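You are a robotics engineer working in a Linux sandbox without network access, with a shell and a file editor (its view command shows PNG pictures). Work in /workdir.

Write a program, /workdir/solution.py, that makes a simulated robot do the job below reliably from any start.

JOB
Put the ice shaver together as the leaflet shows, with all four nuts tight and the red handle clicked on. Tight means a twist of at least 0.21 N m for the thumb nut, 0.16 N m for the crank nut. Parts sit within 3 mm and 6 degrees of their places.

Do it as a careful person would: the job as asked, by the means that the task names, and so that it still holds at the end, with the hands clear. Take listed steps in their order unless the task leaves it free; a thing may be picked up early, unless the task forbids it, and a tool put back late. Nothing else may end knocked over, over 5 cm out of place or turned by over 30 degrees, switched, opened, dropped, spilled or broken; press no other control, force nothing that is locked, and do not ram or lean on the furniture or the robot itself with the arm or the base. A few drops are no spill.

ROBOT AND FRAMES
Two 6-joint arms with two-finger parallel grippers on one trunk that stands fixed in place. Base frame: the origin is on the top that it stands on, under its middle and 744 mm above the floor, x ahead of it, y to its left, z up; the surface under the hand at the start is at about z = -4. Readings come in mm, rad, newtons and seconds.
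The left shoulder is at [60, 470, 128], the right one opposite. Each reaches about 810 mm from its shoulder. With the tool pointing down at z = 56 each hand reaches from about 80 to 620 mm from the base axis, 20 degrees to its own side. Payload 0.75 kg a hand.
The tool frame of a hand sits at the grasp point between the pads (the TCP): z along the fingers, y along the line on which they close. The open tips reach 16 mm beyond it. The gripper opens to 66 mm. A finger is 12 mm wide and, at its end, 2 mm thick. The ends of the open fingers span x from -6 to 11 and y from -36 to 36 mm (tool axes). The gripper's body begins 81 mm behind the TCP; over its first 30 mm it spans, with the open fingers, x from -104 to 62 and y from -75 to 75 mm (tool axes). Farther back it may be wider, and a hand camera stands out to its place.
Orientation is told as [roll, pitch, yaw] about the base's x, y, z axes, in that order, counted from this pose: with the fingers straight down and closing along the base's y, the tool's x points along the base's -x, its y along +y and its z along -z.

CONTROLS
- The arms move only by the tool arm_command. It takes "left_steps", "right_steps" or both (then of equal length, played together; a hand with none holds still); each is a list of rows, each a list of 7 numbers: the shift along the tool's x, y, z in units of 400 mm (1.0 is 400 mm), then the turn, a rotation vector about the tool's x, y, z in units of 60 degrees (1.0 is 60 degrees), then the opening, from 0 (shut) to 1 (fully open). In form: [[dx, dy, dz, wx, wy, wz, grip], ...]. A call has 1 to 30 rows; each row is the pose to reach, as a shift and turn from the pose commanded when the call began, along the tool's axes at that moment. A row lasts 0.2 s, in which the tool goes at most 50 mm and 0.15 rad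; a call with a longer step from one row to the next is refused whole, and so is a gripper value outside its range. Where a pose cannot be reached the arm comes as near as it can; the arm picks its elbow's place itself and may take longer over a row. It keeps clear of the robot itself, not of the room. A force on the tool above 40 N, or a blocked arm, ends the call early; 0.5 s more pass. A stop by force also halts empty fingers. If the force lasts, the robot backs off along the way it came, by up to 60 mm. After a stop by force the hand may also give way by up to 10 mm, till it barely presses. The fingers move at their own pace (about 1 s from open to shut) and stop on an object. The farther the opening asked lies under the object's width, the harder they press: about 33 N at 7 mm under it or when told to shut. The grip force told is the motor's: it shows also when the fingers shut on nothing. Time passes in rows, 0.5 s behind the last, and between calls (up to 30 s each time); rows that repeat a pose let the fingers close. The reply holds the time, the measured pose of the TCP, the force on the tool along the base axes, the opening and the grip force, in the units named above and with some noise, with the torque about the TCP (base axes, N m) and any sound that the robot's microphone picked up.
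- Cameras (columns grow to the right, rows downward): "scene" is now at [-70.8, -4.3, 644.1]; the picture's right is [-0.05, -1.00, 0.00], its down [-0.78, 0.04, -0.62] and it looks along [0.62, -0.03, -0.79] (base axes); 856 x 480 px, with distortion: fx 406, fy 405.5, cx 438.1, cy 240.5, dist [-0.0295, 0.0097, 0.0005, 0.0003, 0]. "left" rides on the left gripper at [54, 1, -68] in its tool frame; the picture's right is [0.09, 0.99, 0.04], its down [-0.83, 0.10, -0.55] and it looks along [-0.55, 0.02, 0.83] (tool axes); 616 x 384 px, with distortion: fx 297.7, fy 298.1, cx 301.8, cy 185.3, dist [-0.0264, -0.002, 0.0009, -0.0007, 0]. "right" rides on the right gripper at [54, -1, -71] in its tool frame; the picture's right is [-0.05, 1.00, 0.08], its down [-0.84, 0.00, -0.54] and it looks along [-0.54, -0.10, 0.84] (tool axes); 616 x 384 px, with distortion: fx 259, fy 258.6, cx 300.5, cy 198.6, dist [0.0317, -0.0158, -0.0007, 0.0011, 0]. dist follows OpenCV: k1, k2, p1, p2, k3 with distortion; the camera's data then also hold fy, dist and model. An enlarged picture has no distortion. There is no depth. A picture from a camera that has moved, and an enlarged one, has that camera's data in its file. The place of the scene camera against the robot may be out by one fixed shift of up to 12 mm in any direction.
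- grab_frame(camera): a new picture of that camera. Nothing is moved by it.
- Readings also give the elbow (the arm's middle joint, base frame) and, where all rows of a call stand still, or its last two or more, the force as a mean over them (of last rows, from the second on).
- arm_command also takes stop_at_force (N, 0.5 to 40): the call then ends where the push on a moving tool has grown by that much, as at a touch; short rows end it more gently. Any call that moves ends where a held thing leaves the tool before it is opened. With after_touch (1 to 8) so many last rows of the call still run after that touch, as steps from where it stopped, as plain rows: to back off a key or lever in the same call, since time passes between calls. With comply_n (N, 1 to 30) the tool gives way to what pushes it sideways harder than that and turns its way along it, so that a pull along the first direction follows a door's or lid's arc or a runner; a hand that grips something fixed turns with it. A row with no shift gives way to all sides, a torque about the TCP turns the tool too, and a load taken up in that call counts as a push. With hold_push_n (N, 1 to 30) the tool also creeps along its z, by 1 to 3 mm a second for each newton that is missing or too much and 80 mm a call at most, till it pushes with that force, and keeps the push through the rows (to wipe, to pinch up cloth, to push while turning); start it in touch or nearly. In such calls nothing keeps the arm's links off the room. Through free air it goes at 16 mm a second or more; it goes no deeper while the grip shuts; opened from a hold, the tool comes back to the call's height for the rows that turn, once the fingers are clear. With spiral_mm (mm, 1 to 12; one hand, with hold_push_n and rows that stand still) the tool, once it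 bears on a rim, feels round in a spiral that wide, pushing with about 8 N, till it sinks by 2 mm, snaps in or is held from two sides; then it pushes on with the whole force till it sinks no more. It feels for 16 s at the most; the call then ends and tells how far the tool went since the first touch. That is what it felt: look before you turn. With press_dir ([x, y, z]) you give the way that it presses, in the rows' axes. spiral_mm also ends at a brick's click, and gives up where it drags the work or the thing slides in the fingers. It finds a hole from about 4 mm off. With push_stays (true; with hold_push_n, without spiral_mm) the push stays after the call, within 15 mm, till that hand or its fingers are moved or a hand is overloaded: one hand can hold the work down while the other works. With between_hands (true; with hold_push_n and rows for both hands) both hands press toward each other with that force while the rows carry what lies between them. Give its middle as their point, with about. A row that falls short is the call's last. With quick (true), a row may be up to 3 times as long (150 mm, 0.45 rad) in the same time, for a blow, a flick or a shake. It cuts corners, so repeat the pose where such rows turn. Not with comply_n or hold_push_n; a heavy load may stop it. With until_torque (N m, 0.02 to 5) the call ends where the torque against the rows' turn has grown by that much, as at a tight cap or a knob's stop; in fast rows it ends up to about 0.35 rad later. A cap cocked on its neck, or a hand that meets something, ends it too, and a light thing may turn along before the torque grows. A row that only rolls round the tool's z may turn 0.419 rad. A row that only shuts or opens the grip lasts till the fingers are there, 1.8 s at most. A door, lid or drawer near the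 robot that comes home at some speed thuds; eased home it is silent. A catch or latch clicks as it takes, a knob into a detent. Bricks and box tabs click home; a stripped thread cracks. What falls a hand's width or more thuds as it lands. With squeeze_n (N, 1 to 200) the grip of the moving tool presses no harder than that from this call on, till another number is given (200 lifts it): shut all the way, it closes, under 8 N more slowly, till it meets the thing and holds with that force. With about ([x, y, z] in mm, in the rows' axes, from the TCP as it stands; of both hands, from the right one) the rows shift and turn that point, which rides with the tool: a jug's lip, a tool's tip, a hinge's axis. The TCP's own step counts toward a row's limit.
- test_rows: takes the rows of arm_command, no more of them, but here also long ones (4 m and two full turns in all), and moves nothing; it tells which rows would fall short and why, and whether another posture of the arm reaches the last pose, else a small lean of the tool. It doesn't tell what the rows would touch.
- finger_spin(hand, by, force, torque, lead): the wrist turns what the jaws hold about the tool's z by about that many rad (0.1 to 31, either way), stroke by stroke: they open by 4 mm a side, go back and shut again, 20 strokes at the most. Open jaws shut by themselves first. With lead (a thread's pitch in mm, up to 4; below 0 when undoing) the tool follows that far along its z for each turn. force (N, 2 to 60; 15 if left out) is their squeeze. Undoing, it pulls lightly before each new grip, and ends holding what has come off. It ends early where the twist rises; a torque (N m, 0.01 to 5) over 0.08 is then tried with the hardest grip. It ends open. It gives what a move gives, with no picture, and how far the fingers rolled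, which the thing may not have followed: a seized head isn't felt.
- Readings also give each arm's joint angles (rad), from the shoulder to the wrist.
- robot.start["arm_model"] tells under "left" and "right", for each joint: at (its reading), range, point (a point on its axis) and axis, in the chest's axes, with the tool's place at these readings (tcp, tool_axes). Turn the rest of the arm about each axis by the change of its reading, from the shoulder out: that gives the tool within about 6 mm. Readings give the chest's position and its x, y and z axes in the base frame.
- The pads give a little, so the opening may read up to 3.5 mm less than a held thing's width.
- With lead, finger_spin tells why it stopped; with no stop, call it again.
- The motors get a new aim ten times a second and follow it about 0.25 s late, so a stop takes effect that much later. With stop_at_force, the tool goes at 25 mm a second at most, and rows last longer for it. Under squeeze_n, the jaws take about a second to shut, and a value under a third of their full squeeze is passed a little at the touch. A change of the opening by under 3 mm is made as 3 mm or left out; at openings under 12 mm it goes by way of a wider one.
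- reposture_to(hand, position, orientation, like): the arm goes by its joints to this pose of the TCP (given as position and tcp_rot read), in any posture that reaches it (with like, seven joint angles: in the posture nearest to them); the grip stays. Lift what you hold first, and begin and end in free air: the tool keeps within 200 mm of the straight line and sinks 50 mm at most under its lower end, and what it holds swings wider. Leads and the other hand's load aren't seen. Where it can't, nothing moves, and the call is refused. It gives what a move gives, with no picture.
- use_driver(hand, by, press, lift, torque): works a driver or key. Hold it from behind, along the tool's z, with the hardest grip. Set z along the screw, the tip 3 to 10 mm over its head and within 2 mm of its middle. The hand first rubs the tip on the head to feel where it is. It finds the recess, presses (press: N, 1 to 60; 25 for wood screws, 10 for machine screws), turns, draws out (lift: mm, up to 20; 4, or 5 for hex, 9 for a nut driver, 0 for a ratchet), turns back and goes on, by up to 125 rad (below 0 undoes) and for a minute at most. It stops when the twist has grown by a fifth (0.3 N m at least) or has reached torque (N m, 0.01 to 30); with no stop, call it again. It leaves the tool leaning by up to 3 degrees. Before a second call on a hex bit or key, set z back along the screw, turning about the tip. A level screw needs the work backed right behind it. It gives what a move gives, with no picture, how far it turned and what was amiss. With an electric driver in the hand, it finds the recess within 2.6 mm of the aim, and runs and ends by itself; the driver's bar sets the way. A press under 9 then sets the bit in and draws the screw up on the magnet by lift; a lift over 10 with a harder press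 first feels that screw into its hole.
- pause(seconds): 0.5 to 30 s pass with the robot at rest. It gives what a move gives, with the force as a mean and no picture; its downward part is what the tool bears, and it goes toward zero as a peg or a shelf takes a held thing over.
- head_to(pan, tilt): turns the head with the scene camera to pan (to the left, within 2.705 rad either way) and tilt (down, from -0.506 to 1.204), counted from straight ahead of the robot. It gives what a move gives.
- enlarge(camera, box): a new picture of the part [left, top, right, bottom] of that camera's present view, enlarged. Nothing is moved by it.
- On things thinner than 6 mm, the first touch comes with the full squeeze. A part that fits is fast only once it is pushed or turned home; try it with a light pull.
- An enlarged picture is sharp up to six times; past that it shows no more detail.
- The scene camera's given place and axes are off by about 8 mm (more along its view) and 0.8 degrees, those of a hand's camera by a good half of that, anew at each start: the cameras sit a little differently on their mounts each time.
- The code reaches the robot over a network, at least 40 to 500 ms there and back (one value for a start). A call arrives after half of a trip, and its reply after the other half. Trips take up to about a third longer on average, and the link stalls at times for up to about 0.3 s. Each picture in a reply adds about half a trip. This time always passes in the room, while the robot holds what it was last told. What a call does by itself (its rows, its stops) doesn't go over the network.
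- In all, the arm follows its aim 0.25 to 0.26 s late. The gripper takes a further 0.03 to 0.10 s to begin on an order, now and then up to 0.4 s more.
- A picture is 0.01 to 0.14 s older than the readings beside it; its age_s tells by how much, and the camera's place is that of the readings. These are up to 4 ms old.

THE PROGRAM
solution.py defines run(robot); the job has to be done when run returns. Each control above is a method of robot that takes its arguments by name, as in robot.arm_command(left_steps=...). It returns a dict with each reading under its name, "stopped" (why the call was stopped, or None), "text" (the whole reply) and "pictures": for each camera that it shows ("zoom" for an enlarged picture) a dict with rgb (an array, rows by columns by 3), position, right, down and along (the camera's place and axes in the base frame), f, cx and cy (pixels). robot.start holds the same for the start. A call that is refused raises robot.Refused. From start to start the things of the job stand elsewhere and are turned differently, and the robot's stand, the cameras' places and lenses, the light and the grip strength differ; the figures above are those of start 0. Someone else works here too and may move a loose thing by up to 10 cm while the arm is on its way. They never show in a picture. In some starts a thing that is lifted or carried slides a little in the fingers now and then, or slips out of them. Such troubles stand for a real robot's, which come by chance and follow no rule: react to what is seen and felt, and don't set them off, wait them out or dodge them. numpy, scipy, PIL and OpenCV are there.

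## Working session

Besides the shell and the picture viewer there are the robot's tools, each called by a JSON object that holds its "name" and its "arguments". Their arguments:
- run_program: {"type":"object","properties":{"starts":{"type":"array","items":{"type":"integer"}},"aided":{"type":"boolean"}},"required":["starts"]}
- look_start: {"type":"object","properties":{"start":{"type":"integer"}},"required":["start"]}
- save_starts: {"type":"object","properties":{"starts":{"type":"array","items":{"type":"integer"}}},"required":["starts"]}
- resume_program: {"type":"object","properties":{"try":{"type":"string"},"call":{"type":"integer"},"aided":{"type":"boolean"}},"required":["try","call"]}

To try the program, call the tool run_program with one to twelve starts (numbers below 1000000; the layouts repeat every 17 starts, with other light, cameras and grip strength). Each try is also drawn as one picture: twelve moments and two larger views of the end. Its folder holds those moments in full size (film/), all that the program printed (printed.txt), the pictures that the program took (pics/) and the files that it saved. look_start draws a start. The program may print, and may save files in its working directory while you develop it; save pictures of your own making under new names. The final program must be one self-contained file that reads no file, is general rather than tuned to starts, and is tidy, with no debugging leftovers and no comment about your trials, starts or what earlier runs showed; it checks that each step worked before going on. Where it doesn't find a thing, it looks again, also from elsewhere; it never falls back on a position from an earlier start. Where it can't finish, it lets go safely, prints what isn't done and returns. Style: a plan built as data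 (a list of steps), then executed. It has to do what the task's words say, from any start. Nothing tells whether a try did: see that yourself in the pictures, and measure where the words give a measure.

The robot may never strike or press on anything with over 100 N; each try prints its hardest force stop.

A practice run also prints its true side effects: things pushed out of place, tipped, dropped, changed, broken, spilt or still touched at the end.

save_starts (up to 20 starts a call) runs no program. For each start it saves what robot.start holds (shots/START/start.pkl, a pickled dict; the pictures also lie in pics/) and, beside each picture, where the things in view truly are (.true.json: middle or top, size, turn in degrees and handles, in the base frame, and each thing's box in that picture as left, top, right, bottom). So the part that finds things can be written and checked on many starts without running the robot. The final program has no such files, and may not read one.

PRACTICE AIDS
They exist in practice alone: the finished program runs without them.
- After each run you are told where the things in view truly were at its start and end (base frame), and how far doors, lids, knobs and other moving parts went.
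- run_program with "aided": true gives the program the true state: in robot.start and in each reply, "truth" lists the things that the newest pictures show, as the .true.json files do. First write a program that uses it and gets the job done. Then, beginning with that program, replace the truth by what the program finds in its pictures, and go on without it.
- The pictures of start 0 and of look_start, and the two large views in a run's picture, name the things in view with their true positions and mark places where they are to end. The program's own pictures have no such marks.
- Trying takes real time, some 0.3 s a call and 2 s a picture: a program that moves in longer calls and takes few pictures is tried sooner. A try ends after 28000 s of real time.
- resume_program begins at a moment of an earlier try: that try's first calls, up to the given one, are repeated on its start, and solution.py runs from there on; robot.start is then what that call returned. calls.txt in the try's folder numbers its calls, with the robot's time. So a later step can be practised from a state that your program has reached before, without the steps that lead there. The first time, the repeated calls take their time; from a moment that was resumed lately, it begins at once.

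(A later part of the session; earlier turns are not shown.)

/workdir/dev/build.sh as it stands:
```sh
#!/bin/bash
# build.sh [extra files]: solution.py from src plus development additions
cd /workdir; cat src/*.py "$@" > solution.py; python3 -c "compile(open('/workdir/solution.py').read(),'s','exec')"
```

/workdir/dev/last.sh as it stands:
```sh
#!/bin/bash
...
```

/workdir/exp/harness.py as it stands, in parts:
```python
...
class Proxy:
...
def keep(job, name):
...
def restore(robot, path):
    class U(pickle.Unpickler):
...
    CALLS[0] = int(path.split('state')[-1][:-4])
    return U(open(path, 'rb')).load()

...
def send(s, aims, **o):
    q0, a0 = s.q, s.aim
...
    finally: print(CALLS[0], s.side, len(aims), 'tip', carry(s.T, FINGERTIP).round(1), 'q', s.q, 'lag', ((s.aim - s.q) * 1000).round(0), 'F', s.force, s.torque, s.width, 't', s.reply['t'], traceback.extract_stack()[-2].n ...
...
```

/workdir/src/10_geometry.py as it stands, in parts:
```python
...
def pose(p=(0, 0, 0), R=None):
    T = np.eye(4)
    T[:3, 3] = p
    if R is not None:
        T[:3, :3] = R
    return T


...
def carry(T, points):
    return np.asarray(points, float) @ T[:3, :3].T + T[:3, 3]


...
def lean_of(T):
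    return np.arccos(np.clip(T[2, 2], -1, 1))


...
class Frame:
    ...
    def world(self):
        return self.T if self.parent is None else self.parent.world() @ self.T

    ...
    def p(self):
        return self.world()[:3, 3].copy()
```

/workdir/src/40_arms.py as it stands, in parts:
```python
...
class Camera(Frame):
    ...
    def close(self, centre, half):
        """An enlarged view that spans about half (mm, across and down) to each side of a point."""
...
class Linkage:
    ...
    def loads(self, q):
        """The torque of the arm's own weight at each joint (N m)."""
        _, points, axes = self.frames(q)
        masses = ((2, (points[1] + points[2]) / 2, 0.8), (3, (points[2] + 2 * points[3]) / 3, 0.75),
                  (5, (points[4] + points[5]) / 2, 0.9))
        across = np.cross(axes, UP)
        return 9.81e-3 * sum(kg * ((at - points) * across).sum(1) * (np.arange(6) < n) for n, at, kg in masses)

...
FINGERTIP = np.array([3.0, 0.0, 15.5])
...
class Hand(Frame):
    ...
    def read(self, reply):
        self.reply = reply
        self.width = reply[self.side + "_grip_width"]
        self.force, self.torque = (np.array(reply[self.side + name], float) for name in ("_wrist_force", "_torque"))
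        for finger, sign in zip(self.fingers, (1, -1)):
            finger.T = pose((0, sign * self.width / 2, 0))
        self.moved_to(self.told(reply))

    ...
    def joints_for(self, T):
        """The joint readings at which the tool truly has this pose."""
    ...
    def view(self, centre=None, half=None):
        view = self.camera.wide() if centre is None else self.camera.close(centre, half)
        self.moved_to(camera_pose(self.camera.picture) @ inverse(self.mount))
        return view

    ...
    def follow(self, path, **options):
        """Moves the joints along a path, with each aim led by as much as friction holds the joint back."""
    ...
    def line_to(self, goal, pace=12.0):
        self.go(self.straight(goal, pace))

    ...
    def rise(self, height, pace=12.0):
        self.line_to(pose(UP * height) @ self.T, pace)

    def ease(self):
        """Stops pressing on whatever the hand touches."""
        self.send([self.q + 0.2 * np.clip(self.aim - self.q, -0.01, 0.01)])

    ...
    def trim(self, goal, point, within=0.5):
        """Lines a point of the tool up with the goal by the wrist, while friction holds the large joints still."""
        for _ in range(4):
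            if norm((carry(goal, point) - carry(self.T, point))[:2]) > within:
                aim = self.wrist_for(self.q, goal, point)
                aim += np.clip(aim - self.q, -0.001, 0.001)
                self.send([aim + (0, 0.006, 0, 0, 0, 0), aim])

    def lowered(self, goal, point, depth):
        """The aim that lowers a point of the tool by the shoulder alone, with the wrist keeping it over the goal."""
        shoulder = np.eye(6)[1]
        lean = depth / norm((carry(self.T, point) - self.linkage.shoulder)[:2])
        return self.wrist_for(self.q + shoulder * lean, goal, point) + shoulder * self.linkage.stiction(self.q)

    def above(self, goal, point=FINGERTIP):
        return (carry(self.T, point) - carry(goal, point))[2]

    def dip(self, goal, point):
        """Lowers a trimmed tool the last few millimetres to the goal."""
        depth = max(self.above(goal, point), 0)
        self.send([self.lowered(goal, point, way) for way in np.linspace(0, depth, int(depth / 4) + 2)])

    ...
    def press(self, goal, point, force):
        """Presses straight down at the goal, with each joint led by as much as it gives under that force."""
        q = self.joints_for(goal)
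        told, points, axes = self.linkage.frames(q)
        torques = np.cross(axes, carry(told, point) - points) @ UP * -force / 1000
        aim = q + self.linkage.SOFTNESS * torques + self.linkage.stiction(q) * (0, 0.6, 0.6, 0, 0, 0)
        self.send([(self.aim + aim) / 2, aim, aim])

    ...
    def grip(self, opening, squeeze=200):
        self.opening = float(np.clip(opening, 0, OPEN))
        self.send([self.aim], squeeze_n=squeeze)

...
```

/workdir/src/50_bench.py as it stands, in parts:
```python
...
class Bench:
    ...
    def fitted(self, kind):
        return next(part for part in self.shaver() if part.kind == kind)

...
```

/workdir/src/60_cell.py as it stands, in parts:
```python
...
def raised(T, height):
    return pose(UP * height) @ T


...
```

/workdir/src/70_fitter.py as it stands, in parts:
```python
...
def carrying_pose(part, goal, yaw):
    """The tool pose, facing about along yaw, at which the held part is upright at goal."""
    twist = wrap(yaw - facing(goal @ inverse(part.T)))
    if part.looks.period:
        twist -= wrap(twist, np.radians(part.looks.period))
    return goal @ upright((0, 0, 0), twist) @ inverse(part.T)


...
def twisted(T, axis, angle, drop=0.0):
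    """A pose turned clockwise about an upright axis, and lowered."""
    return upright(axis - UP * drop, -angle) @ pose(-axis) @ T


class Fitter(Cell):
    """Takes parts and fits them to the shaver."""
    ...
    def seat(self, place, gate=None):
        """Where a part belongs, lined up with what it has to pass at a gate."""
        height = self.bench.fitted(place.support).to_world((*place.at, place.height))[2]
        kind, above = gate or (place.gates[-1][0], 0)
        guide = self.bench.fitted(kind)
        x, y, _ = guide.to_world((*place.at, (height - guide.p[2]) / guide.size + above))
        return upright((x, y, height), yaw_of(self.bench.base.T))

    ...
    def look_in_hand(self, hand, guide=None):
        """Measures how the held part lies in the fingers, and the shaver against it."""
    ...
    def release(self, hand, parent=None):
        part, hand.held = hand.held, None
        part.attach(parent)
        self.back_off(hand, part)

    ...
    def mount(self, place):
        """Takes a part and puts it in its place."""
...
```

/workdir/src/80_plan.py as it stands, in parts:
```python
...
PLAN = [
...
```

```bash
        """Presses the held part down, harder and harder, until it clicks."""
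        part = hand.held
        goal = carrying_pose(part, self.seat(place), self.grasp.put_yaw)
        for force in range(0, 36, 3):
            hand.press(goal, part.T[:3, 3], force)
            note(True, "press", force, carry(hand.T, part.T[:3, 3]) - carry(goal, part.T[:3, 3]), hand.force)
            if "click" in hand.reply["text"]:
                return
        raise Trouble(f"the {part.kind} does not click on")

    # screwing

    def can_hold(self, hand, part, T):
        q = hand.joints_for(raised(T, 10))
        room = self.clearance(hand, gripper_points(opening_for(part, 4)), T, [part] + self.other(hand).bodies)
        return hand.linkage.allows(q) and hand.linkage.allows(hand.joints_for(T)) and q[2] > 0.5 and room > 1

    def stroke_for(self, hand, part, at):
        """The most upright long stroke with which this hand can turn a nut."""
        way = at - hand.linkage.shoulder
        yaws = np.arctan2(way[1], way[0]) + span(2.6, 0.1)
        for least, tilt in product((18, 8), np.radians(np.arange(0, 43, 6))):
            runs, count = label([self.can_hold(hand, part, holding_pose(part, at, yaw, tilt)) for yaw in yaws])
            run = max((yaws[runs == k + 1] for k in range(count)), key=len, default=[])
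            if len(run) > least and hand.linkage.allows(hand.joints_for(raised(holding_pose(part, at, run.mean(), tilt), 35))):
                return Stroke(tilt, run[-1], run[0])
        raise Trouble(f"the {part.kind} cannot be turned")

    def twist(self, hand, axis, start, angle, drop=0.0):
        """Turns the tool from the pose start clockwise about an upright axis."""
        count = int(abs(angle) / (0.25 if lean_of(start) > np.pi - 0.07 else 0.12)) + 1
        poses = [twisted(start, axis, angle * share, drop * share) for share in np.arange(1, count + 1) / count]
        hand.follow([hand.joints_for(T) for T in poses], quick=True)
        return poses[-1]

    def start_thread(self, hand, place):
        """Gives the held nut a first part of a turn."""
        axis = self.seat(place)[:3, 3]
        for angle in (2.0, 1.5, 1.0, 0.5):
            if all(self.can_hold(hand, hand.held, twisted(hand.T, axis, share * angle)) for share in (0.3, 0.6, 1)):
                self.twist(hand, axis, hand.T, angle, self.LEAD * angle + 1)
                return

    def tighten(self, hand, axis, T, angle, torque):
        """Turns a nut by up to angle with a firm grip, feeling after each small step. Tells whether it came tight."""
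        idle = []
        for _ in range(4):
            T = self.twist(hand, axis, T, 0.04)
            idle.append(hand.twisting())
        hand.grip(0)
        felt, angle = 0.0, angle - 0.16
        while angle > 0 and felt < torque:
            step = np.clip((torque - felt) / 3, 0.03, 0.1)
            T = self.twist(hand, axis, T, step)
            felt, angle = hand.twisting() - np.mean(idle), angle - step
            note(False, "felt", angle, felt, np.mean(idle))
        return felt >= torque

    def screw(self, place, torque):
        """Runs a nut down its thread in quick strokes, then tightens it by feel."""
        hand, part = self.right, self.mounted[place]
        stroke = self.stroke_for(hand, part, self.seat(place)[:3, 3])
        whole = stroke.first - stroke.last
        note(False, "stroke", np.degrees(stroke))

        def grip_at(yaw):
            return holding_pose(part, np.r_[self.seat(place)[:2, 3], part.p[2]], yaw, stroke.tilt)

        if self.watcher is hand:
            self.park(hand)
        self.watch(self.left)
        hand.grip(opening_for(part, 4))
        self.travel(hand, self.within_reach(hand, raised(grip_at(stroke.first - whole / 2), 32)))
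        self.inspect(hand, place, part)
        hand.line_to(grip_at(stroke.first - whole / 2), 7)
        for _ in range(int(100 / whole)):
            hand.grip(opening_for(part, 4))
            angle = wrap(stroke.first - facing(hand.T) - 2.8) + 2.8
            self.twist(hand, self.seat(place)[:3, 3], grip_at(stroke.first - angle), -angle)
            height = self.inspect(hand, place, part)
            axis, start = self.seat(place)[:3, 3], grip_at(stroke.first)
            hand.trim(start, FINGERTIP, 1.2)
            angle = min(whole, (height - 0.5) / self.LEAD)
            if angle > 1.2:
                hand.grip(0, 8)
                self.twist(hand, axis, start, angle, self.LEAD * angle)
                part.T = raised(part.T, -self.LEAD * angle)
            elif self.tighten(hand, axis, start, whole, torque + 0.09):
                self.back_off(hand, part)
                if self.inspect(hand, place, part) < 2:
                    return
                break
        raise Trouble(f"the {part.kind} does not come tight")

    # setbacks

    def recover(self):
        """Frees the hands and finds everything again."""
        for hand in sorted(self.hands, key=lambda hand: hand is not self.watcher):
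            if hand.held and not self.holds(hand, hand.held):
                self.bench.parts.remove(hand.held)
                hand.held = None
            hand.ease()
            if not hand.held and hand.opening == 0:
                hand.grip(hand.width + 9)
            self.park(hand)
        self.bench.review(self.left.bodies + self.right.bodies)

E
cat > src/80_plan.py <<'E'
# ---------------------------------------------------------------- the plan

# A part sits at a height over its support. On its way down it passes gates: (what guides it, height over the seat).
# It comes to rest that far over the seat, and may get a finishing move before it is let go.
Place = namedtuple("Place", "kind at support height gates rest finish", defaults=(0, None))
Step = namedtuple("Step", "name action arguments")

AXIS = (0.0, 0.0)
LEGS = [Place("leg", at, "base", 15, (("base", 102),)) for at in RODS]
THUMB_NUTS = [Place("thumb nut", at, "deck", 8, (("base", 14),), 9, Fitter.start_thread) for at in RODS]
CUP = Place("cup", AXIS, "base", 15, (("base", 5),))
DECK = Place("deck", AXIS, "base", 95, (("base", 22),))
DISC = Place("disc", AXIS, "deck", 8, (("deck", 18),))
CHAMBER = Place("chamber", AXIS, "disc", 3, (("deck", 15),))
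PUSHER = Place("pusher", AXIS, "disc", 8.6, (("chamber", 56), ("chamber", 48)))
HEAD = Place("head", AXIS, "chamber", 55.2, (("pusher", 64), ("chamber", 7)))
BUSH = Place("bush", AXIS, "head", 9, (("pusher", 55), ("pusher", 26), ("head", 13)))
CRANK = Place("crank", AXIS, "pusher", 84, (("pusher", 29), ("pusher", 18)))
HANDLE = Place("handle", PIN, "crank", 10, (("crank", 18),), 3, Fitter.click)
CRANK_NUT = Place("crank nut", AXIS, "crank", 20, (("pusher", 9),), 5, Fitter.start_thread)

PLAN = [
    Step("put the cup into the base", Fitter.mount, (CUP,)),
    *[Step(f"put leg {n} over its rod", Fitter.mount, (leg,)) for n, leg in enumerate(LEGS, 1)],
    Step("put the deck onto the legs", Fitter.mount, (DECK,)),
    *[step for n, nut in enumerate(THUMB_NUTS, 1) for step in (
        Step(f"put thumb nut {n} onto its rod", Fitter.mount, (nut,)),
        Step(f"tighten thumb nut {n}", Fitter.screw, (nut, 0.21)))],
    Step("put the grating disc into the deck", Fitter.mount, (DISC,)),
    Step("put the chamber onto the disc", Fitter.mount, (CHAMBER,)),
    Step("put the pusher into the chamber", Fitter.mount, (PUSHER,)),
    Step("put the head onto the chamber", Fitter.mount, (HEAD,)),
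    Step("put the bush into the head", Fitter.mount, (BUSH,)),
    Step("put the crank onto the shaft", Fitter.mount, (CRANK,)),
    Step("put the crank nut onto the shaft", Fitter.mount, (CRANK_NUT,)),
    Step("tighten the crank nut", Fitter.screw, (CRANK_NUT, 0.16)),
    Step("click the handle onto the crank", Fitter.mount, (HANDLE,)),
]
E
cat >> src/25_parts.py <<'E'
LEANING = ("pusher", "crank", "handle")

E
cat > exp/harness.py <<'E'
import pickle, time, os, traceback
np.set_printoptions(precision=2, suppress=True, linewidth=220)
DEG = np.array([1, 1, 1, 57.3, 57.3, 57.3])
CALLS = [0]
def note(loud, *a): print('*' if loud else ' ', f'[{CALLS[0]}]', *[round(float(x), 2) if isinstance(x, float) else x for x in a], file=open('notes.txt', 'a'))
def shown(views, traces, loose):
    ims = []
    for v in views:
        im = v.rgb.clip(0, 255).astype(np.uint8); k = 500 / im.shape[0]; im = cv2.resize(im, None, fx=k, fy=k)
        for (w, b), t in traces.items():
            if w is v:
                for u, m in zip(t.u, t.match):
                    cv2.circle(im, tuple(np.rint(((u + .5) * k - .5) * 8).astype(int).tolist()), 7, (0, 255, 0) if m > .3 else (255, 0, 255), -1, cv2.LINE_AA, 3)
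        ims.append(im)
    cv2.imwrite(f'o{CALLS[0]:04d}.jpg', np.hstack(ims)[..., ::-1], [cv2.IMWRITE_JPEG_QUALITY, 75])
    big = [l for l in loose if np.abs(step_between(l.mean, l.frame.T) * DEG).max() > 2]
    if big: note(True, '  fit', ' '.join(f"{getattr(l.frame, 'side', getattr(l.frame, 'kind', 'pinch'))}{(step_between(l.mean, l.frame.T) * DEG).round(1)}" for l in big))
class Proxy:
    def __init__(s, robot): s.robot = robot; s.start = robot.start; s.Refused = robot.Refused; s.truth = None
    def __getattr__(s, name):
        def call(**k):
            CALLS[0] += 1
            r = getattr(s.robot, name)(**k)
            if r.get('truth'): s.truth = r['truth']; print(CALLS[0], [(t['name'][-9:], *t['centre'][:2], t['yaw'], t['tilt'], t['foot_top_z']) for t in s.truth], file=open('truth.txt', 'a'))
            text = r.get('text', '')
            lines = [l for l in text.split('\n') if l and not l.startswith(('left_', 'right_', 'chest', 'head', 't:')) and 'joints allow' not in l]
            if name in ('grab_frame', 'enlarge'): lines = [l for l in lines if 'sound' in l or 'heard' in l]
            if lines: note(True, '!!', name, lines)
            return r
        return call
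def keep(job, name):
    class P(pickle.Pickler):
        def persistent_id(s, o):
            if isinstance(o, Proxy): return ('robot', '')
            if isinstance(o, type) and globals().get(o.__name__) is o: return ('class', o.__name__)
            if isinstance(o, Shape):
                for k, v in SHAPES.items():
                    if v is o: return ('shape', k)
            if isinstance(o, Looks): return ('looks', [k for k, v in LOOKS.items() if v is o][0])
            if isinstance(o, Place): return ('place', (o.kind, o.at))
            if isinstance(o, np.ndarray) and o.size > 100000: return ('none', '')
    P(open(f'state{CALLS[0]}.pkl', 'wb')).dump(job); note(False, '=== STATE', name, 't', max(h.reply['t'] for h in job.hands), 'cpu', round(time.process_time()))
def restore(robot, path):
    class U(pickle.Unpickler):
        def persistent_load(s, p): return {'robot': lambda: robot, 'none': lambda: None, 'class': lambda: globals()[p[1]], 'shape': lambda: SHAPES[p[1]], 'looks': lambda: LOOKS[p[1]],
            'place': lambda: [t.arguments[0] for t in PLAN if t.arguments and t.arguments[0][:2] == p[1]][0]}[p[0]]()
    CALLS[0] = int(path.split('state')[-1][:-4])
    return U(open(path, 'rb')).load()

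_send = Hand.send
def send(s, aims, **o):
    q0, a0 = s.q, s.aim
    try: _send(s, aims, **o)
    finally: print(CALLS[0], s.side, len(aims), 'tip', carry(s.T, FINGERTIP).round(1), 'q', s.q, 'lag', ((s.aim - s.q) * 1000).round(0), 'F', s.force, s.torque, s.width, 't', s.reply['t'], traceback.extract_stack()[-2].name, file=open('moves.txt', 'a'))
Hand.send = send
E
cat > exp/r.py <<'E'
def run(robot):
    robot = Proxy(robot); F = restore(robot,'/workdir/runs/030_start16/state1066.pkl'); B=F.bench
    F.mounted, F.grasp, F.shunned = {}, None, []; del F.cur
    try:
        for step in PLAN[-5:]:
            step.action(F, *step.arguments); keep(F, step.name)
    except Exception as e: note(True, traceback.format_exc()[-600:])
E
cat > dev/last.sh <<'E'
#!/bin/bash
# last.sh [pattern] [run]
cd /workdir; d=${2:+runs/$2}; d=${d:-$(ls -d runs/*/ | tail -1)}; echo $d; grep -E "${1:-.}" $d/notes.txt | sed 's/  */ /g; s/\[ /[/g; s/ \]/]/g' | cut -c1-230
E
rm exp/e1.py; dev/build.sh exp/harness.py exp/r.py; df -h /workdir | tail -1; du -sh runs
```

```text
/dev/vda        252G  2.9G   79G   4% /
1.4G	runs
```

{"name": "resume_program", "arguments": {"try": "030_start16", "call": 1066, "aided": true}}

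```text
start 16: the program ran to its end; ended at 1453 s after 104 calls; force stops 0; side effects: shaver bush is still touched; picture: runs/032_start16/film.png
truly, at the start (base frame, mm): shaver base middle [384.0, -79.0, 55.0], turned -104.0 degrees; steel ice cup middle [309.0, 69.0, 31.0], turned -121.0 degrees; shaver leg middle [470.0, 309.0, 45.0], turned -155.0 degrees; shaver leg middle [424.0, 298.0, 45.0], turned -117.0 degrees; shaver leg middle [368.0, 272.0, 45.0], turned -110.0 degrees; shaver deck middle [436.0, 174.0, 18.0], turned 93.0 degrees; grating disc middle [457.0, -280.0, 13.0], turned -127.0 degrees; ice chamber middle [461.0, -383.0, 36.0], turned -100.0 degrees; spiked pusher middle [461.0, -450.0, 64.0], turned 128.0 degrees; chamber head middle [385.0, -363.0, 16.0], turned -113.0 degrees; brass bush middle [392.0, -276.0, 16.0], turned -91.0 degrees; crank arm middle [327.0, -303.0, 26.0], turned -89.0 degrees; thumb nut middle [281.0, 274.0, 12.0], turned -50.0 degrees; thumb nut middle [284.0, 215.0, 12.0], turned 155.0 degrees; thumb nut middle [333.0, -381.0, 12.0], turned 33.0 degrees; crank nut middle [308.0, 140.0, 12.0], turned 139.0 degrees
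truly, at the end (base frame, mm): shaver base middle [384.0, -79.0, 55.0], turned -104.0 degrees; steel ice cup middle [385.0, -77.0, 39.0], turned -138.0 degrees; shaver leg middle [333.0, -133.0, 53.0], turned 100.0 degrees; shaver leg middle [364.0, -8.0, 53.0], turned 124.0 degrees; shaver leg middle [456.0, -97.0, 53.0], turned 129.0 degrees; shaver deck middle [379.0, -62.0, 106.0], turned 16.0 degrees; grating disc middle [384.0, -79.0, 109.0], turned -127.0 degrees; ice chamber middle [384.0, -79.0, 136.0], turned 7.0 degrees; spiked pusher middle [384.0, -78.0, 167.0], turned -173.0 degrees; chamber head middle [384.0, -78.0, 171.0], turned -95.0 degrees; brass bush middle [385.0, -77.0, 186.0], turned -83.0 degrees; crank arm middle [327.0, -303.0, 26.0], turned -89.0 degrees; thumb nut middle [363.0, -8.0, 108.0], turned 45.0 degrees; thumb nut middle [456.0, -96.0, 108.0], turned -73.0 degrees; thumb nut middle [333.0, -132.0, 108.0], turned 27.0 degrees; crank nut middle [309.0, 140.0, 12.0], turned 139.0 degrees
```

```bash
cd /workdir && dev/last.sh | grep -v -E '^ \[[0-9]+\] (search|seen|held|felt)' | head -90
```

```text
runs/032_start16/
 [1066] choose right bush 9.23 [20. 30. 45.]
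 [1076] at grasp bush 0.11 [-0.13 1.25 -0.07 -0.4 0.02 -0.09]
 [1079] gripped 29.1 30.0 23.8
 [1096] over the gate ('pusher', 55) [-0.41 -1.04 58.23] 0.8
 [1103] over the gate ('pusher', 55) [-0.69 -1.11 59.85] 0.81
 [1110] over the gate ('pusher', 55) [-0.93 -1.1 61.4] 0.78
 [1118] over the gate ('pusher', 26) [-0.02 -0.06 32.3] 0.98
 [1127] over the gate ('head', 13) [-0.23 -0.82 13.8] 0.76
 [1135] over the gate ('head', 13) [-0.57 -1.43 20.14] 0.94
 [1141] over the gate ('head', 13) [0.2 0.13 21.98] 0.71
* [1142] caught bush 4.31 [0.54 0.4 4.31] [-0.4 -2. 5.3]
* [1144] caught bush 2.45 [0.73 0.82 2.45] [-3.3 -4.9 1.5]
* [1147] caught bush 8.65 [1.05 1.16 8.65] [-5.3 -8.7 8.1]
* [1149] caught bush 7.89 [1.19 0.78 7.89] [-2.2 -4.7 8.]
* [1154] down bush [0.61 0.35 6.64] 6.32
* [1155] caught bush 7.5 [1.24 0.47 7.5] [-6.3 -9.5 4.2]
* [1157] caught bush 7.07 [0.73 0.37 7.07] [-1.4 -4. 6.2]
* [1162] down bush [0.52 0.39 6.13] 6.85
* [1163] caught bush 7.18 [0.61 0.74 7.18] [-4.3 -7.8 4.2]
* [1165] caught bush 6.95 [0.63 0.67 6.95] [-3.6 -5.9 5.5]
* [1170] down bush [0.36 0.36 5.7] 6.95
* [1170] Traceback (most recent call last):
 File "solution.py", line 1838, in run
 step.action(F, *step.arguments); keep(F, step.name)
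 ~~~~~~~~~~~^^^^^^^^^^^^^^^^^^^^
 File "solution.py", line 1623, in mount
 self.insert(place)
 ~~~~~~~~~~~^^^^^^^
 File "solution.py", line 1598, in insert
 raise Trouble(f"the {part.kind} does not go home")
<run_path>.Trouble: the bush does not go home
```

```bash
cd /workdir && for n in 1094 1125 1140 1153 1169; do grep "^$n " runs/032_start16/truth.txt | grep -oE "\('(ed pusher|mber head|rass bush|e chamber)'[^)]*\)" | tr '\n' ' '; echo; done; python3 - <<'E'
import cv2,glob,numpy as np
f=sorted(glob.glob('/workdir/runs/032_start16/pics/*.png'))
ims=[cv2.imread(x) for x in f[-3:]]; print([i.shape for i in ims])
a=cv2.resize(ims[0][40:340,200:500],(800,800),interpolation=cv2.INTER_CUBIC)
z=ims[2][::-1,::-1]; h,w=z.shape[:2]; b=cv2.resize(z[int(h*.2):int(h*.85),int(w/2-h*.325):int(w/2+h*.325)],(800,800),interpolation=cv2.INTER_CUBIC)
cv2.imwrite('/workdir/dev/a.jpg',np.hstack([a,b]))
E
```

```text
('e chamber', 384.0, -79.0, 5.0, 0, [105.0, 167.0]) ('ed pusher', 386.0, -79.0, -172.0, 0, [110.0, 223.0]) ('mber head', 384.0, -79.0, -83.0, 0, [160.0, 182.0]) ('rass bush', 385.0, -80.0, -76.0, 1, [227.0, 250.0]) 
('e chamber', 384.0, -79.0, 5.0, 0, [105.0, 167.0]) ('ed pusher', 385.0, -79.0, -172.0, 1, [109.0, 224.0]) ('mber head', 384.0, -79.0, -83.0, 0, [160.0, 182.0]) ('rass bush', 384.0, -80.0, -76.0, 1, [183.0, 206.0]) 
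('e chamber', 384.0, -79.0, 5.0, 0, [105.0, 167.0]) ('ed pusher', 385.0, -79.0, -172.0, 1, [109.0, 223.0]) ('mber head', 384.0, -79.0, -83.0, 0, [160.0, 182.0]) ('rass bush', 384.0, -79.0, -76.0, 1, [191.0, 214.0]) 
('e chamber', 384.0, -79.0, 6.0, 0, [105.0, 167.0]) ('ed pusher', 385.0, -78.0, -168.0, 2, [109.0, 224.0]) ('mber head', 385.0, -78.0, -89.0, 0, [160.0, 182.0]) ('rass bush', 385.0, -77.0, -77.0, 6, [173.0, 201.0]) 
('e chamber', 384.0, -79.0, 7.0, 0, [105.0, 167.0]) ('ed pusher', 384.0, -78.0, -173.0, 3, [108.0, 225.0]) ('mber head', 384.0, -78.0, -95.0, 0, [160.0, 182.0]) ('rass bush', 385.0, -77.0, -83.0, 7, [172.0, 200.0]) 
[(384, 616, 3), (479, 856, 3), (385, 616, 3)]
```

View /workdir/dev/a.jpg

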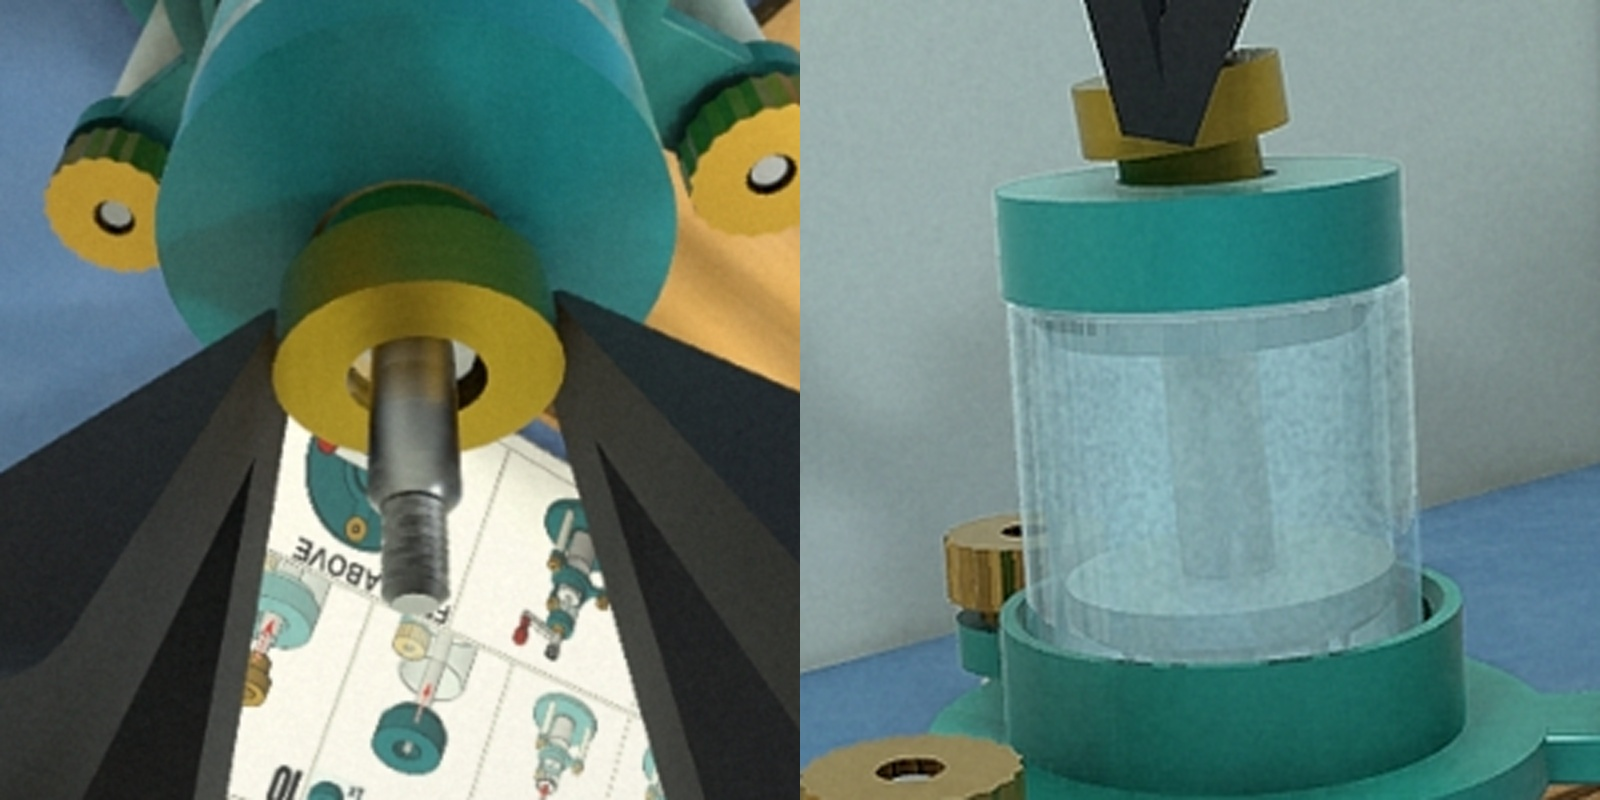

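```bash
cd /workdir && cat > exp/r.py <<'E'
def tr(robot,*names): return [(t['name'][-6:], *t['centre'][:2], t['yaw'], t['tilt'], t['foot_top_z']) for t in robot.truth if any(n in t['name'] for n in names)]
def run(robot):
    robot = Proxy(robot); F = restore(robot,'/workdir/runs/030_start16/state1066.pkl'); B=F.bench
    F.mounted, F.grasp, F.shunned = {}, None, []; del F.cur
    wd=Fitter.work_down
    def hook(s,h,goal,within=1.8):
        if h.held.p[2]-s.seat(BUSH)[2,3]<25: keep(s,'bush'); raise StopIteration
        return wd(s,h,goal,within)
    Fitter.work_down=hook
    try: F.mount(BUSH)
    except StopIteration: pass
    h=F.right; part=h.held; pt=part.T[:3,3]
    goal=lambda z: raised(carrying_pose(part,F.seat(BUSH),F.grasp.put_yaw),z)
    h.dip(goal(13),pt); h.trim(goal(0),pt,.3); h.view(); note(True,part.p-F.seat(BUSH)[:3,3],h.force,tr(robot,'bush','pusher','head'))
    h.grip(36); h.view(); note(True,'dropped',tr(robot,'bush','pusher','head'))
    robot.pause(seconds=2); h.view(); note(True,'dropped',tr(robot,'bush','pusher','head'))
    F.left.view(part.middle,(35,25)); B.head.close(part.middle,(35,25))
E
dev/build.sh exp/harness.py exp/r.py
```

```text
(no output)
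```

{"name": "resume_program", "arguments": {"try": "030_start16", "call": 1066, "aided": true}}

```text
start 16: the program ran to its end; ended at 1386 s after 53 calls; force stops 0; side effects: the hand isn't clear of shaver bush; picture: runs/033_start16/film.png
truly, at the start (base frame, mm): shaver base middle [384.0, -79.0, 55.0], turned -104.0 degrees; steel ice cup middle [309.0, 69.0, 31.0], turned -121.0 degrees; shaver leg middle [470.0, 309.0, 45.0], turned -155.0 degrees; shaver leg middle [424.0, 298.0, 45.0], turned -117.0 degrees; shaver leg middle [368.0, 272.0, 45.0], turned -110.0 degrees; shaver deck middle [436.0, 174.0, 18.0], turned 93.0 degrees; grating disc middle [457.0, -280.0, 13.0], turned -127.0 degrees; ice chamber middle [461.0, -383.0, 36.0], turned -100.0 degrees; spiked pusher middle [461.0, -450.0, 64.0], turned 128.0 degrees; chamber head middle [385.0, -363.0, 16.0], turned -113.0 degrees; brass bush middle [392.0, -276.0, 16.0], turned -91.0 degrees; crank arm middle [327.0, -303.0, 26.0], turned -89.0 degrees; thumb nut middle [281.0, 274.0, 12.0], turned -50.0 degrees; thumb nut middle [284.0, 215.0, 12.0], turned 155.0 degrees; thumb nut middle [333.0, -381.0, 12.0], turned 33.0 degrees; crank nut middle [308.0, 140.0, 12.0], turned 139.0 degrees
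truly, at the end (base frame, mm): shaver base middle [384.0, -79.0, 55.0], turned -104.0 degrees; steel ice cup middle [385.0, -77.0, 39.0], turned -138.0 degrees; shaver leg middle [333.0, -133.0, 53.0], turned 100.0 degrees; shaver leg middle [364.0, -8.0, 53.0], turned 124.0 degrees; shaver leg middle [456.0, -97.0, 53.0], turned 129.0 degrees; shaver deck middle [379.0, -62.0, 106.0], turned 16.0 degrees; grating disc middle [384.0, -79.0, 109.0], turned -127.0 degrees; ice chamber middle [384.0, -79.0, 136.0], turned 5.0 degrees; spiked pusher middle [385.0, -78.0, 166.0], turned -172.0 degrees; chamber head middle [384.0, -79.0, 171.0], turned -83.0 degrees; brass bush middle [384.0, -78.0, 190.0], turned -76.0 degrees; crank arm middle [326.0, -304.0, 26.0], turned -88.0 degrees; thumb nut middle [363.0, -8.0, 108.0], turned 45.0 degrees; thumb nut middle [456.0, -96.0, 108.0], turned -73.0 degrees; thumb nut middle [333.0, -132.0, 108.0], turned 27.0 degrees; crank nut middle [309.0, 140.0, 12.0], turned 139.0 degrees
```

```bash
cd /workdir && dev/last.sh | tail -8; cat start0/pics/*scene*.true.json shots/16/pics/*scene*.true.json 2>/dev/null | python3 -c "
import sys,json
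t=json.loads(sys.stdin.read()); print(t.keys()); print([x for x in t['things'] if 'bush' in x['name'] or 'head' in x['name'] or 'crank' in x['name']])"
```

```text
 [1098] over the gate ('pusher', 26) [-0.4 -0.48 28.81] 0.72
 [1107] search bush [0.84 0.79 0.11 0.13] [-0.16 0.07 0.29 -0.36 0.04 0.]
 [1107] held bush [0.64 0.5 0.35]
 [1107] over the gate ('head', 13) [-0.52 0.27 17.89] 0.62
 [1107] === STATE bush t 1376.1 cpu 6
* [1113] [-0.02 0.52 12.51] [-1.1 -1.6 -3.] [('pusher', 385.0, -78.0, -172.0, 1, [109.0, 223.0]), ('r head', 384.0, -79.0, -83.0, 0, [160.0, 182.0]), ('s bush', 384.0, -78.0, -76.0, 1, [181.0, 205.0])]
* [1115] dropped [('pusher', 385.0, -78.0, -172.0, 1, [109.0, 223.0]), ('r head', 384.0, -79.0, -83.0, 0, [160.0, 182.0]), ('s bush', 384.0, -78.0, -76.0, 2, [178.0, 202.0])]
* [1117] dropped [('pusher', 385.0, -78.0, -172.0, 1, [109.0, 223.0]), ('r head', 384.0, -79.0, -83.0, 0, [160.0, 182.0]), ('s bush', 384.0, -78.0, -76.0, 2, [178.0, 202.0])]
dict_keys(['time_s', 'things'])
[{'name': 'chamber head', 'centre': [385.0, -363.0, 16.0], 'size': [58.0, 58.0, 22.0], 'yaw': -113.0, 'tilt': 0, 'foot_top_z': [5.0, 27.0], 'box': [518, 186, 548, 213]}, {'name': 'brass bush', 'centre': [392.0, -276.0, 16.0], 'size': [30.0, 30.0, 23.0], 'yaw': -91.0, 'tilt': 0, 'foot_top_z': [5.0, 28.0], 'box': [483, 195, 498, 212]}, {'name': 'crank arm', 'centre': [327.0, -303.0, 26.0], 'size': [95.0, 24.0, 28.0], 'yaw': -89.0, 'tilt': 0, 'foot_top_z': [12.0, 40.0], 'box': [490, 214, 540, 238]}, {'name': 'crank nut', 'centre': [308.0, 140.0, 12.0], 'size': [28.0, 28.0, 15.0], 'yaw': 139.0, 'tilt': 0, 'foot_top_z': [5.0, 20.0], 'box': [269, 276, 287, 293]}]
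```

```bash
cd /workdir && cat >> exp/harness.py <<'E'
def tr(robot,*names): return [(t['name'][-6:], *t['centre'][:2], t['yaw'], t['tilt'], t['foot_top_z']) for t in robot.truth or [] if any(n in t['name'] for n in names)]
E
cat > exp/r.py <<'E'
def run(robot):
    robot = Proxy(robot); F = restore(robot,'/workdir/runs/033_start16/state1107.pkl'); B=F.bench
    h=F.right; part=h.held
    goal=lambda z: raised(carrying_pose(part,F.seat(BUSH),F.grasp.put_yaw),z)
    miss=lambda: part.p-F.seat(BUSH)[:3,3]
    try:
      for off in ((0,0),(.6,.6),(-.6,-.6),(.6,-.6)):
        for method in 'AB':
            pt=part.T[:3,3]; O=pose((*off,0))
            h.trim(O@goal(0),pt,.4); m0=miss(); out=[]
            for z in (7,3,-1):
                if method=='A':
                    d=h.above(goal(z),pt); n=12
                    h.send([h.lowered(O@goal(0),pt,d*min(1,(k+1)/9))+np.eye(6)[5]*.1*np.sin((k+1)*np.pi/3) for k in range(n)])
                else:
                    d=h.above(goal(z),pt); n=16; ax=F.seat(BUSH)[:3,3]+(*off,0)
                    h.follow([h.joints_for(twisted(O@goal(z+d),ax,.25*np.sin((k+1)*np.pi/8),d*min(1,(k+1)/12))) for k in range(n)])
                out.append(miss().round(1))
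                if miss()[2]>z+3: break
            F.look_in_hand(h,B.fitted('head'))
            note(True,'TRIAL',method,m0.round(1),*out,'->',miss().round(1),lean_of(part.world())*57.3,h.force[2])
            h.ease(); h.rise(20-miss()[2],4); F.look_in_hand(h,B.fitted('head')); h.line_to(goal(20),5); F.look_in_hand(h,B.fitted('head'))
            if tr(robot,'head')[0][-1][0]>161: note(True,'head lifted',tr(robot,'head')); return
    except Exception as e: note(True, traceback.format_exc()[-400:])
E
dev/build.sh exp/harness.py exp/r.py
```

```text
(no output)
```

{"name": "resume_program", "arguments": {"try": "033_start16", "call": 1107, "aided": true}}

```text
start 16: the program ran to its end; ended at 1391 s after 18 calls; force stops 0; side effects: shaver bush is still touched; picture: runs/034_start16/film.png
truly, at the start (base frame, mm): shaver base middle [384.0, -79.0, 55.0], turned -104.0 degrees; steel ice cup middle [309.0, 69.0, 31.0], turned -121.0 degrees; shaver leg middle [470.0, 309.0, 45.0], turned -155.0 degrees; shaver leg middle [424.0, 298.0, 45.0], turned -117.0 degrees; shaver leg middle [368.0, 272.0, 45.0], turned -110.0 degrees; shaver deck middle [436.0, 174.0, 18.0], turned 93.0 degrees; grating disc middle [457.0, -280.0, 13.0], turned -127.0 degrees; ice chamber middle [461.0, -383.0, 36.0], turned -100.0 degrees; spiked pusher middle [461.0, -450.0, 64.0], turned 128.0 degrees; chamber head middle [385.0, -363.0, 16.0], turned -113.0 degrees; brass bush middle [392.0, -276.0, 16.0], turned -91.0 degrees; crank arm middle [327.0, -303.0, 26.0], turned -89.0 degrees; thumb nut middle [281.0, 274.0, 12.0], turned -50.0 degrees; thumb nut middle [284.0, 215.0, 12.0], turned 155.0 degrees; thumb nut middle [333.0, -381.0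, 12.0], turned 33.0 degrees; crank nut middle [308.0, 140.0, 12.0], turned 139.0 degrees
truly, at the end (base frame, mm): shaver base middle [384.0, -79.0, 55.0], turned -104.0 degrees; steel ice cup middle [385.0, -77.0, 39.0], turned -138.0 degrees; shaver leg middle [333.0, -133.0, 53.0], turned 100.0 degrees; shaver leg middle [364.0, -8.0, 53.0], turned 124.0 degrees; shaver leg middle [456.0, -97.0, 53.0], turned 129.0 degrees; shaver deck middle [379.0, -62.0, 106.0], turned 16.0 degrees; grating disc middle [384.0, -79.0, 109.0], turned -127.0 degrees; ice chamber middle [384.0, -79.0, 136.0], turned 5.0 degrees; spiked pusher middle [385.0, -78.0, 166.0], turned -172.0 degrees; chamber head middle [384.0, -78.0, 178.0], turned -85.0 degrees; brass bush middle [384.0, -78.0, 195.0], turned -76.0 degrees; crank arm middle [326.0, -304.0, 26.0], turned -88.0 degrees; thumb nut middle [363.0, -8.0, 108.0], turned 45.0 degrees; thumb nut middle [456.0, -96.0, 108.0], turned -73.0 degrees; thumb nut middle [333.0, -132.0, 108.0], turned 27.0 degrees; crank nut middle [309.0, 140.0, 12.0], turned 139.0 degrees
```

```bash
cd /workdir && dev/last.sh '^\*|^[^ ]|File'
```

```text
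runs/034_start16/
* [1116] TRIAL A [0.3 0.3 18.] [0.9 0.6 9.7] [0.8 0.8 8.] -> [-0. 0.4 7.9] 2.07 3.8
* [1125] fit head[3. -1.5 2. 0. 0. -0.]
* [1125] head lifted [('r head', 384.0, -78.0, -85.0, 1, [166.0, 190.0])]
```

```bash
cd /workdir && cat > exp/r.py <<'E'
def run(robot):
    robot = Proxy(robot); F = restore(robot,'/workdir/runs/033_start16/state1107.pkl'); B=F.bench
    h=F.right; part=h.held
    goal=lambda z: raised(carrying_pose(part,F.seat(BUSH),F.grasp.put_yaw),z)
    miss=lambda: part.p-F.seat(BUSH)[:3,3]
    try:
        pt=part.T[:3,3]; h.trim(goal(0),pt,.4); h.dip(goal(9),pt); note(True,miss())
        off=np.zeros(3)
        for force in range(0,36,3):
            g=goal(max(miss()[2]-1.5,0)); h.press(pose(off)@g,pt,force); h.view()
            d=(carry(h.T,FINGERTIP)-carry(g,FINGERTIP))*(1,1,0); off-=.6*d
            note(True,force,miss(),d[:2],h.force,tr(robot,'bush','head'))
            if miss()[2]<1: break
        F.look_in_hand(h,B.fitted('head')); note(True,miss())
        if miss()[2]<1.5:
            F.mounted[BUSH]=part; F.release(h,B.base)
            for step in PLAN[-5:]:
                step.action(F, *step.arguments); keep(F, step.name)
    except Exception as e: note(True, traceback.format_exc()[-400:])
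E
dev/build.sh exp/harness.py exp/r.py
```

```text
(no output)
```

{"name": "resume_program", "arguments": {"try": "033_start16", "call": 1107, "aided": true}}

```text
start 16: the program ran to its end; ended at 1397 s after 32 calls; force stops 0; side effects: shaver head is still touched; shaver bush is still touched; picture: runs/035_start16/film.png
truly, at the start (base frame, mm): shaver base middle [384.0, -79.0, 55.0], turned -104.0 degrees; steel ice cup middle [309.0, 69.0, 31.0], turned -121.0 degrees; shaver leg middle [470.0, 309.0, 45.0], turned -155.0 degrees; shaver leg middle [424.0, 298.0, 45.0], turned -117.0 degrees; shaver leg middle [368.0, 272.0, 45.0], turned -110.0 degrees; shaver deck middle [436.0, 174.0, 18.0], turned 93.0 degrees; grating disc middle [457.0, -280.0, 13.0], turned -127.0 degrees; ice chamber middle [461.0, -383.0, 36.0], turned -100.0 degrees; spiked pusher middle [461.0, -450.0, 64.0], turned 128.0 degrees; chamber head middle [385.0, -363.0, 16.0], turned -113.0 degrees; brass bush middle [392.0, -276.0, 16.0], turned -91.0 degrees; crank arm middle [327.0, -303.0, 26.0], turned -89.0 degrees; thumb nut middle [281.0, 274.0, 12.0], turned -50.0 degrees; thumb nut middle [284.0, 215.0, 12.0], turned 155.0 degrees; thumb nut middle [333.0, -381.0, 12.0], turned 33.0 degrees; crank nut middle [308.0, 140.0, 12.0], turned 139.0 degrees
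truly, at the end (base frame, mm): shaver base middle [384.0, -79.0, 55.0], turned -104.0 degrees; steel ice cup middle [385.0, -77.0, 39.0], turned -138.0 degrees; shaver leg middle [333.0, -133.0, 53.0], turned 100.0 degrees; shaver leg middle [364.0, -8.0, 53.0], turned 124.0 degrees; shaver leg middle [456.0, -97.0, 53.0], turned 129.0 degrees; shaver deck middle [379.0, -62.0, 106.0], turned 16.0 degrees; grating disc middle [384.0, -79.0, 109.0], turned -127.0 degrees; ice chamber middle [384.0, -79.0, 136.0], turned 5.0 degrees; spiked pusher middle [384.0, -79.0, 166.0], turned -171.0 degrees; chamber head middle [384.0, -79.0, 171.0], turned -83.0 degrees; brass bush middle [383.0, -80.0, 185.0], turned -76.0 degrees; crank arm middle [326.0, -304.0, 26.0], turned -88.0 degrees; thumb nut middle [363.0, -8.0, 108.0], turned 45.0 degrees; thumb nut middle [456.0, -96.0, 108.0], turned -73.0 degrees; thumb nut middle [333.0, -132.0, 108.0], turned 27.0 degrees; crank nut middle [309.0, 140.0, 12.0], turned 139.0 degrees
```

```bash
cd /workdir && dev/last.sh '^\*|^[^ ]|File|STATE|inspect|stroke' | head -70
```

```text
runs/035_start16/
* [1112] [0.59 0.44 10.8]
* [1114] 0 [1.49 1.37 10.35] [1.52 1.38] [5.1 6.6 8.9] [('r head', 385.0, -78.0, -83.0, 0, [160.0, 182.0]), ('s bush', 386.0, -77.0, -76.0, 0, [179.0, 202.0])]
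* [1116] 3 [1.07 1. 9.61] [1.01 0.98] [4.5 4.4 8.8] [('r head', 385.0, -78.0, -83.0, 0, [160.0, 182.0]), ('s bush', 385.0, -78.0, -76.0, 1, [178.0, 202.0])]
* [1118] 6 [0.84 0.62 8.62] [0.77 0.58] [5.9 6.9 10.3] [('r head', 385.0, -78.0, -83.0, 0, [160.0, 182.0]), ('s bush', 385.0, -78.0, -76.0, 1, [178.0, 201.0])]
* [1120] 9 [0.86 0.51 8.81] [0.76 0.43] [3.9 4.8 8.7] [('r head', 385.0, -78.0, -83.0, 0, [160.0, 182.0]), ('s bush', 385.0, -78.0, -76.0, 1, [177.0, 201.0])]
* [1122] 12 [0.16 -0.01 6.95] [0.06 -0.1] [6.1 7.1 11.1] [('r head', 384.0, -78.0, -83.0, 0, [160.0, 182.0]), ('s bush', 384.0, -79.0, -76.0, 1, [176.0, 199.0])]
* [1124] 15 [-0.19 -0.37 6.84] [-0.28 -0.46] [4.4 4.2 10.3] [('r head', 384.0, -79.0, -83.0, 0, [160.0, 182.0]), ('s bush', 384.0, -79.0, -76.0, 1, [176.0, 199.0])]
* [1126] 18 [-0.3 -0.69 6.44] [-0.4 -0.81] [7.2 7.9 14.7] [('r head', 384.0, -79.0, -83.0, 0, [160.0, 182.0]), ('s bush', 384.0, -79.0, -76.0, 1, [175.0, 199.0])]
* [1128] 21 [-0.54 -1.01 6.87] [-0.6 -1.1] [2.5 1.3 12.7] [('r head', 384.0, -79.0, -83.0, 0, [160.0, 182.0]), ('s bush', 383.0, -80.0, -76.0, 1, [175.0, 199.0])]
* [1130] 24 [-0.55 -0.83 6.3] [-0.54 -0.84] [1.4 0.4 13.2] [('r head', 384.0, -79.0, -83.0, 0, [160.0, 182.0]), ('s bush', 383.0, -80.0, -76.0, 1, [175.0, 199.0])]
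* [1132] 27 [-0.99 -1.32 5.29] [-0.95 -1.29] [3.2 3.4 17.] [('r head', 384.0, -79.0, -83.0, 0, [160.0, 182.0]), ('s bush', 383.0, -80.0, -76.0, 2, [175.0, 199.0])]
* [1134] 30 [-0.96 -1.33 2.18] [-0.84 -1.2] [0.1 -0.1 15.8] [('r head', 384.0, -79.0, -83.0, 0, [160.0, 182.0]), ('s bush', 383.0, -80.0, -76.0, 2, [173.0, 197.0])]
* [1136] 33 [-1.22 -1.52 -0.97] [-1.06 -1.35] [-1.2 -3.2 15.5] [('r head', 384.0, -79.0, -83.0, 0, [160.0, 182.0]), ('s bush', 383.0, -80.0, -76.0, 2, [173.0, 197.0])]
* [1139] search bush [0.21 0.63 0.22 0.18] [-2.14 -0.04 -4.96 -0.06 -3.07 -0.]
* [1139] fit pinch[0.7 -0.1 -2.1 0.1 0.2 -0.]
* [1139] [-0.17 -0.27 4.77]
```

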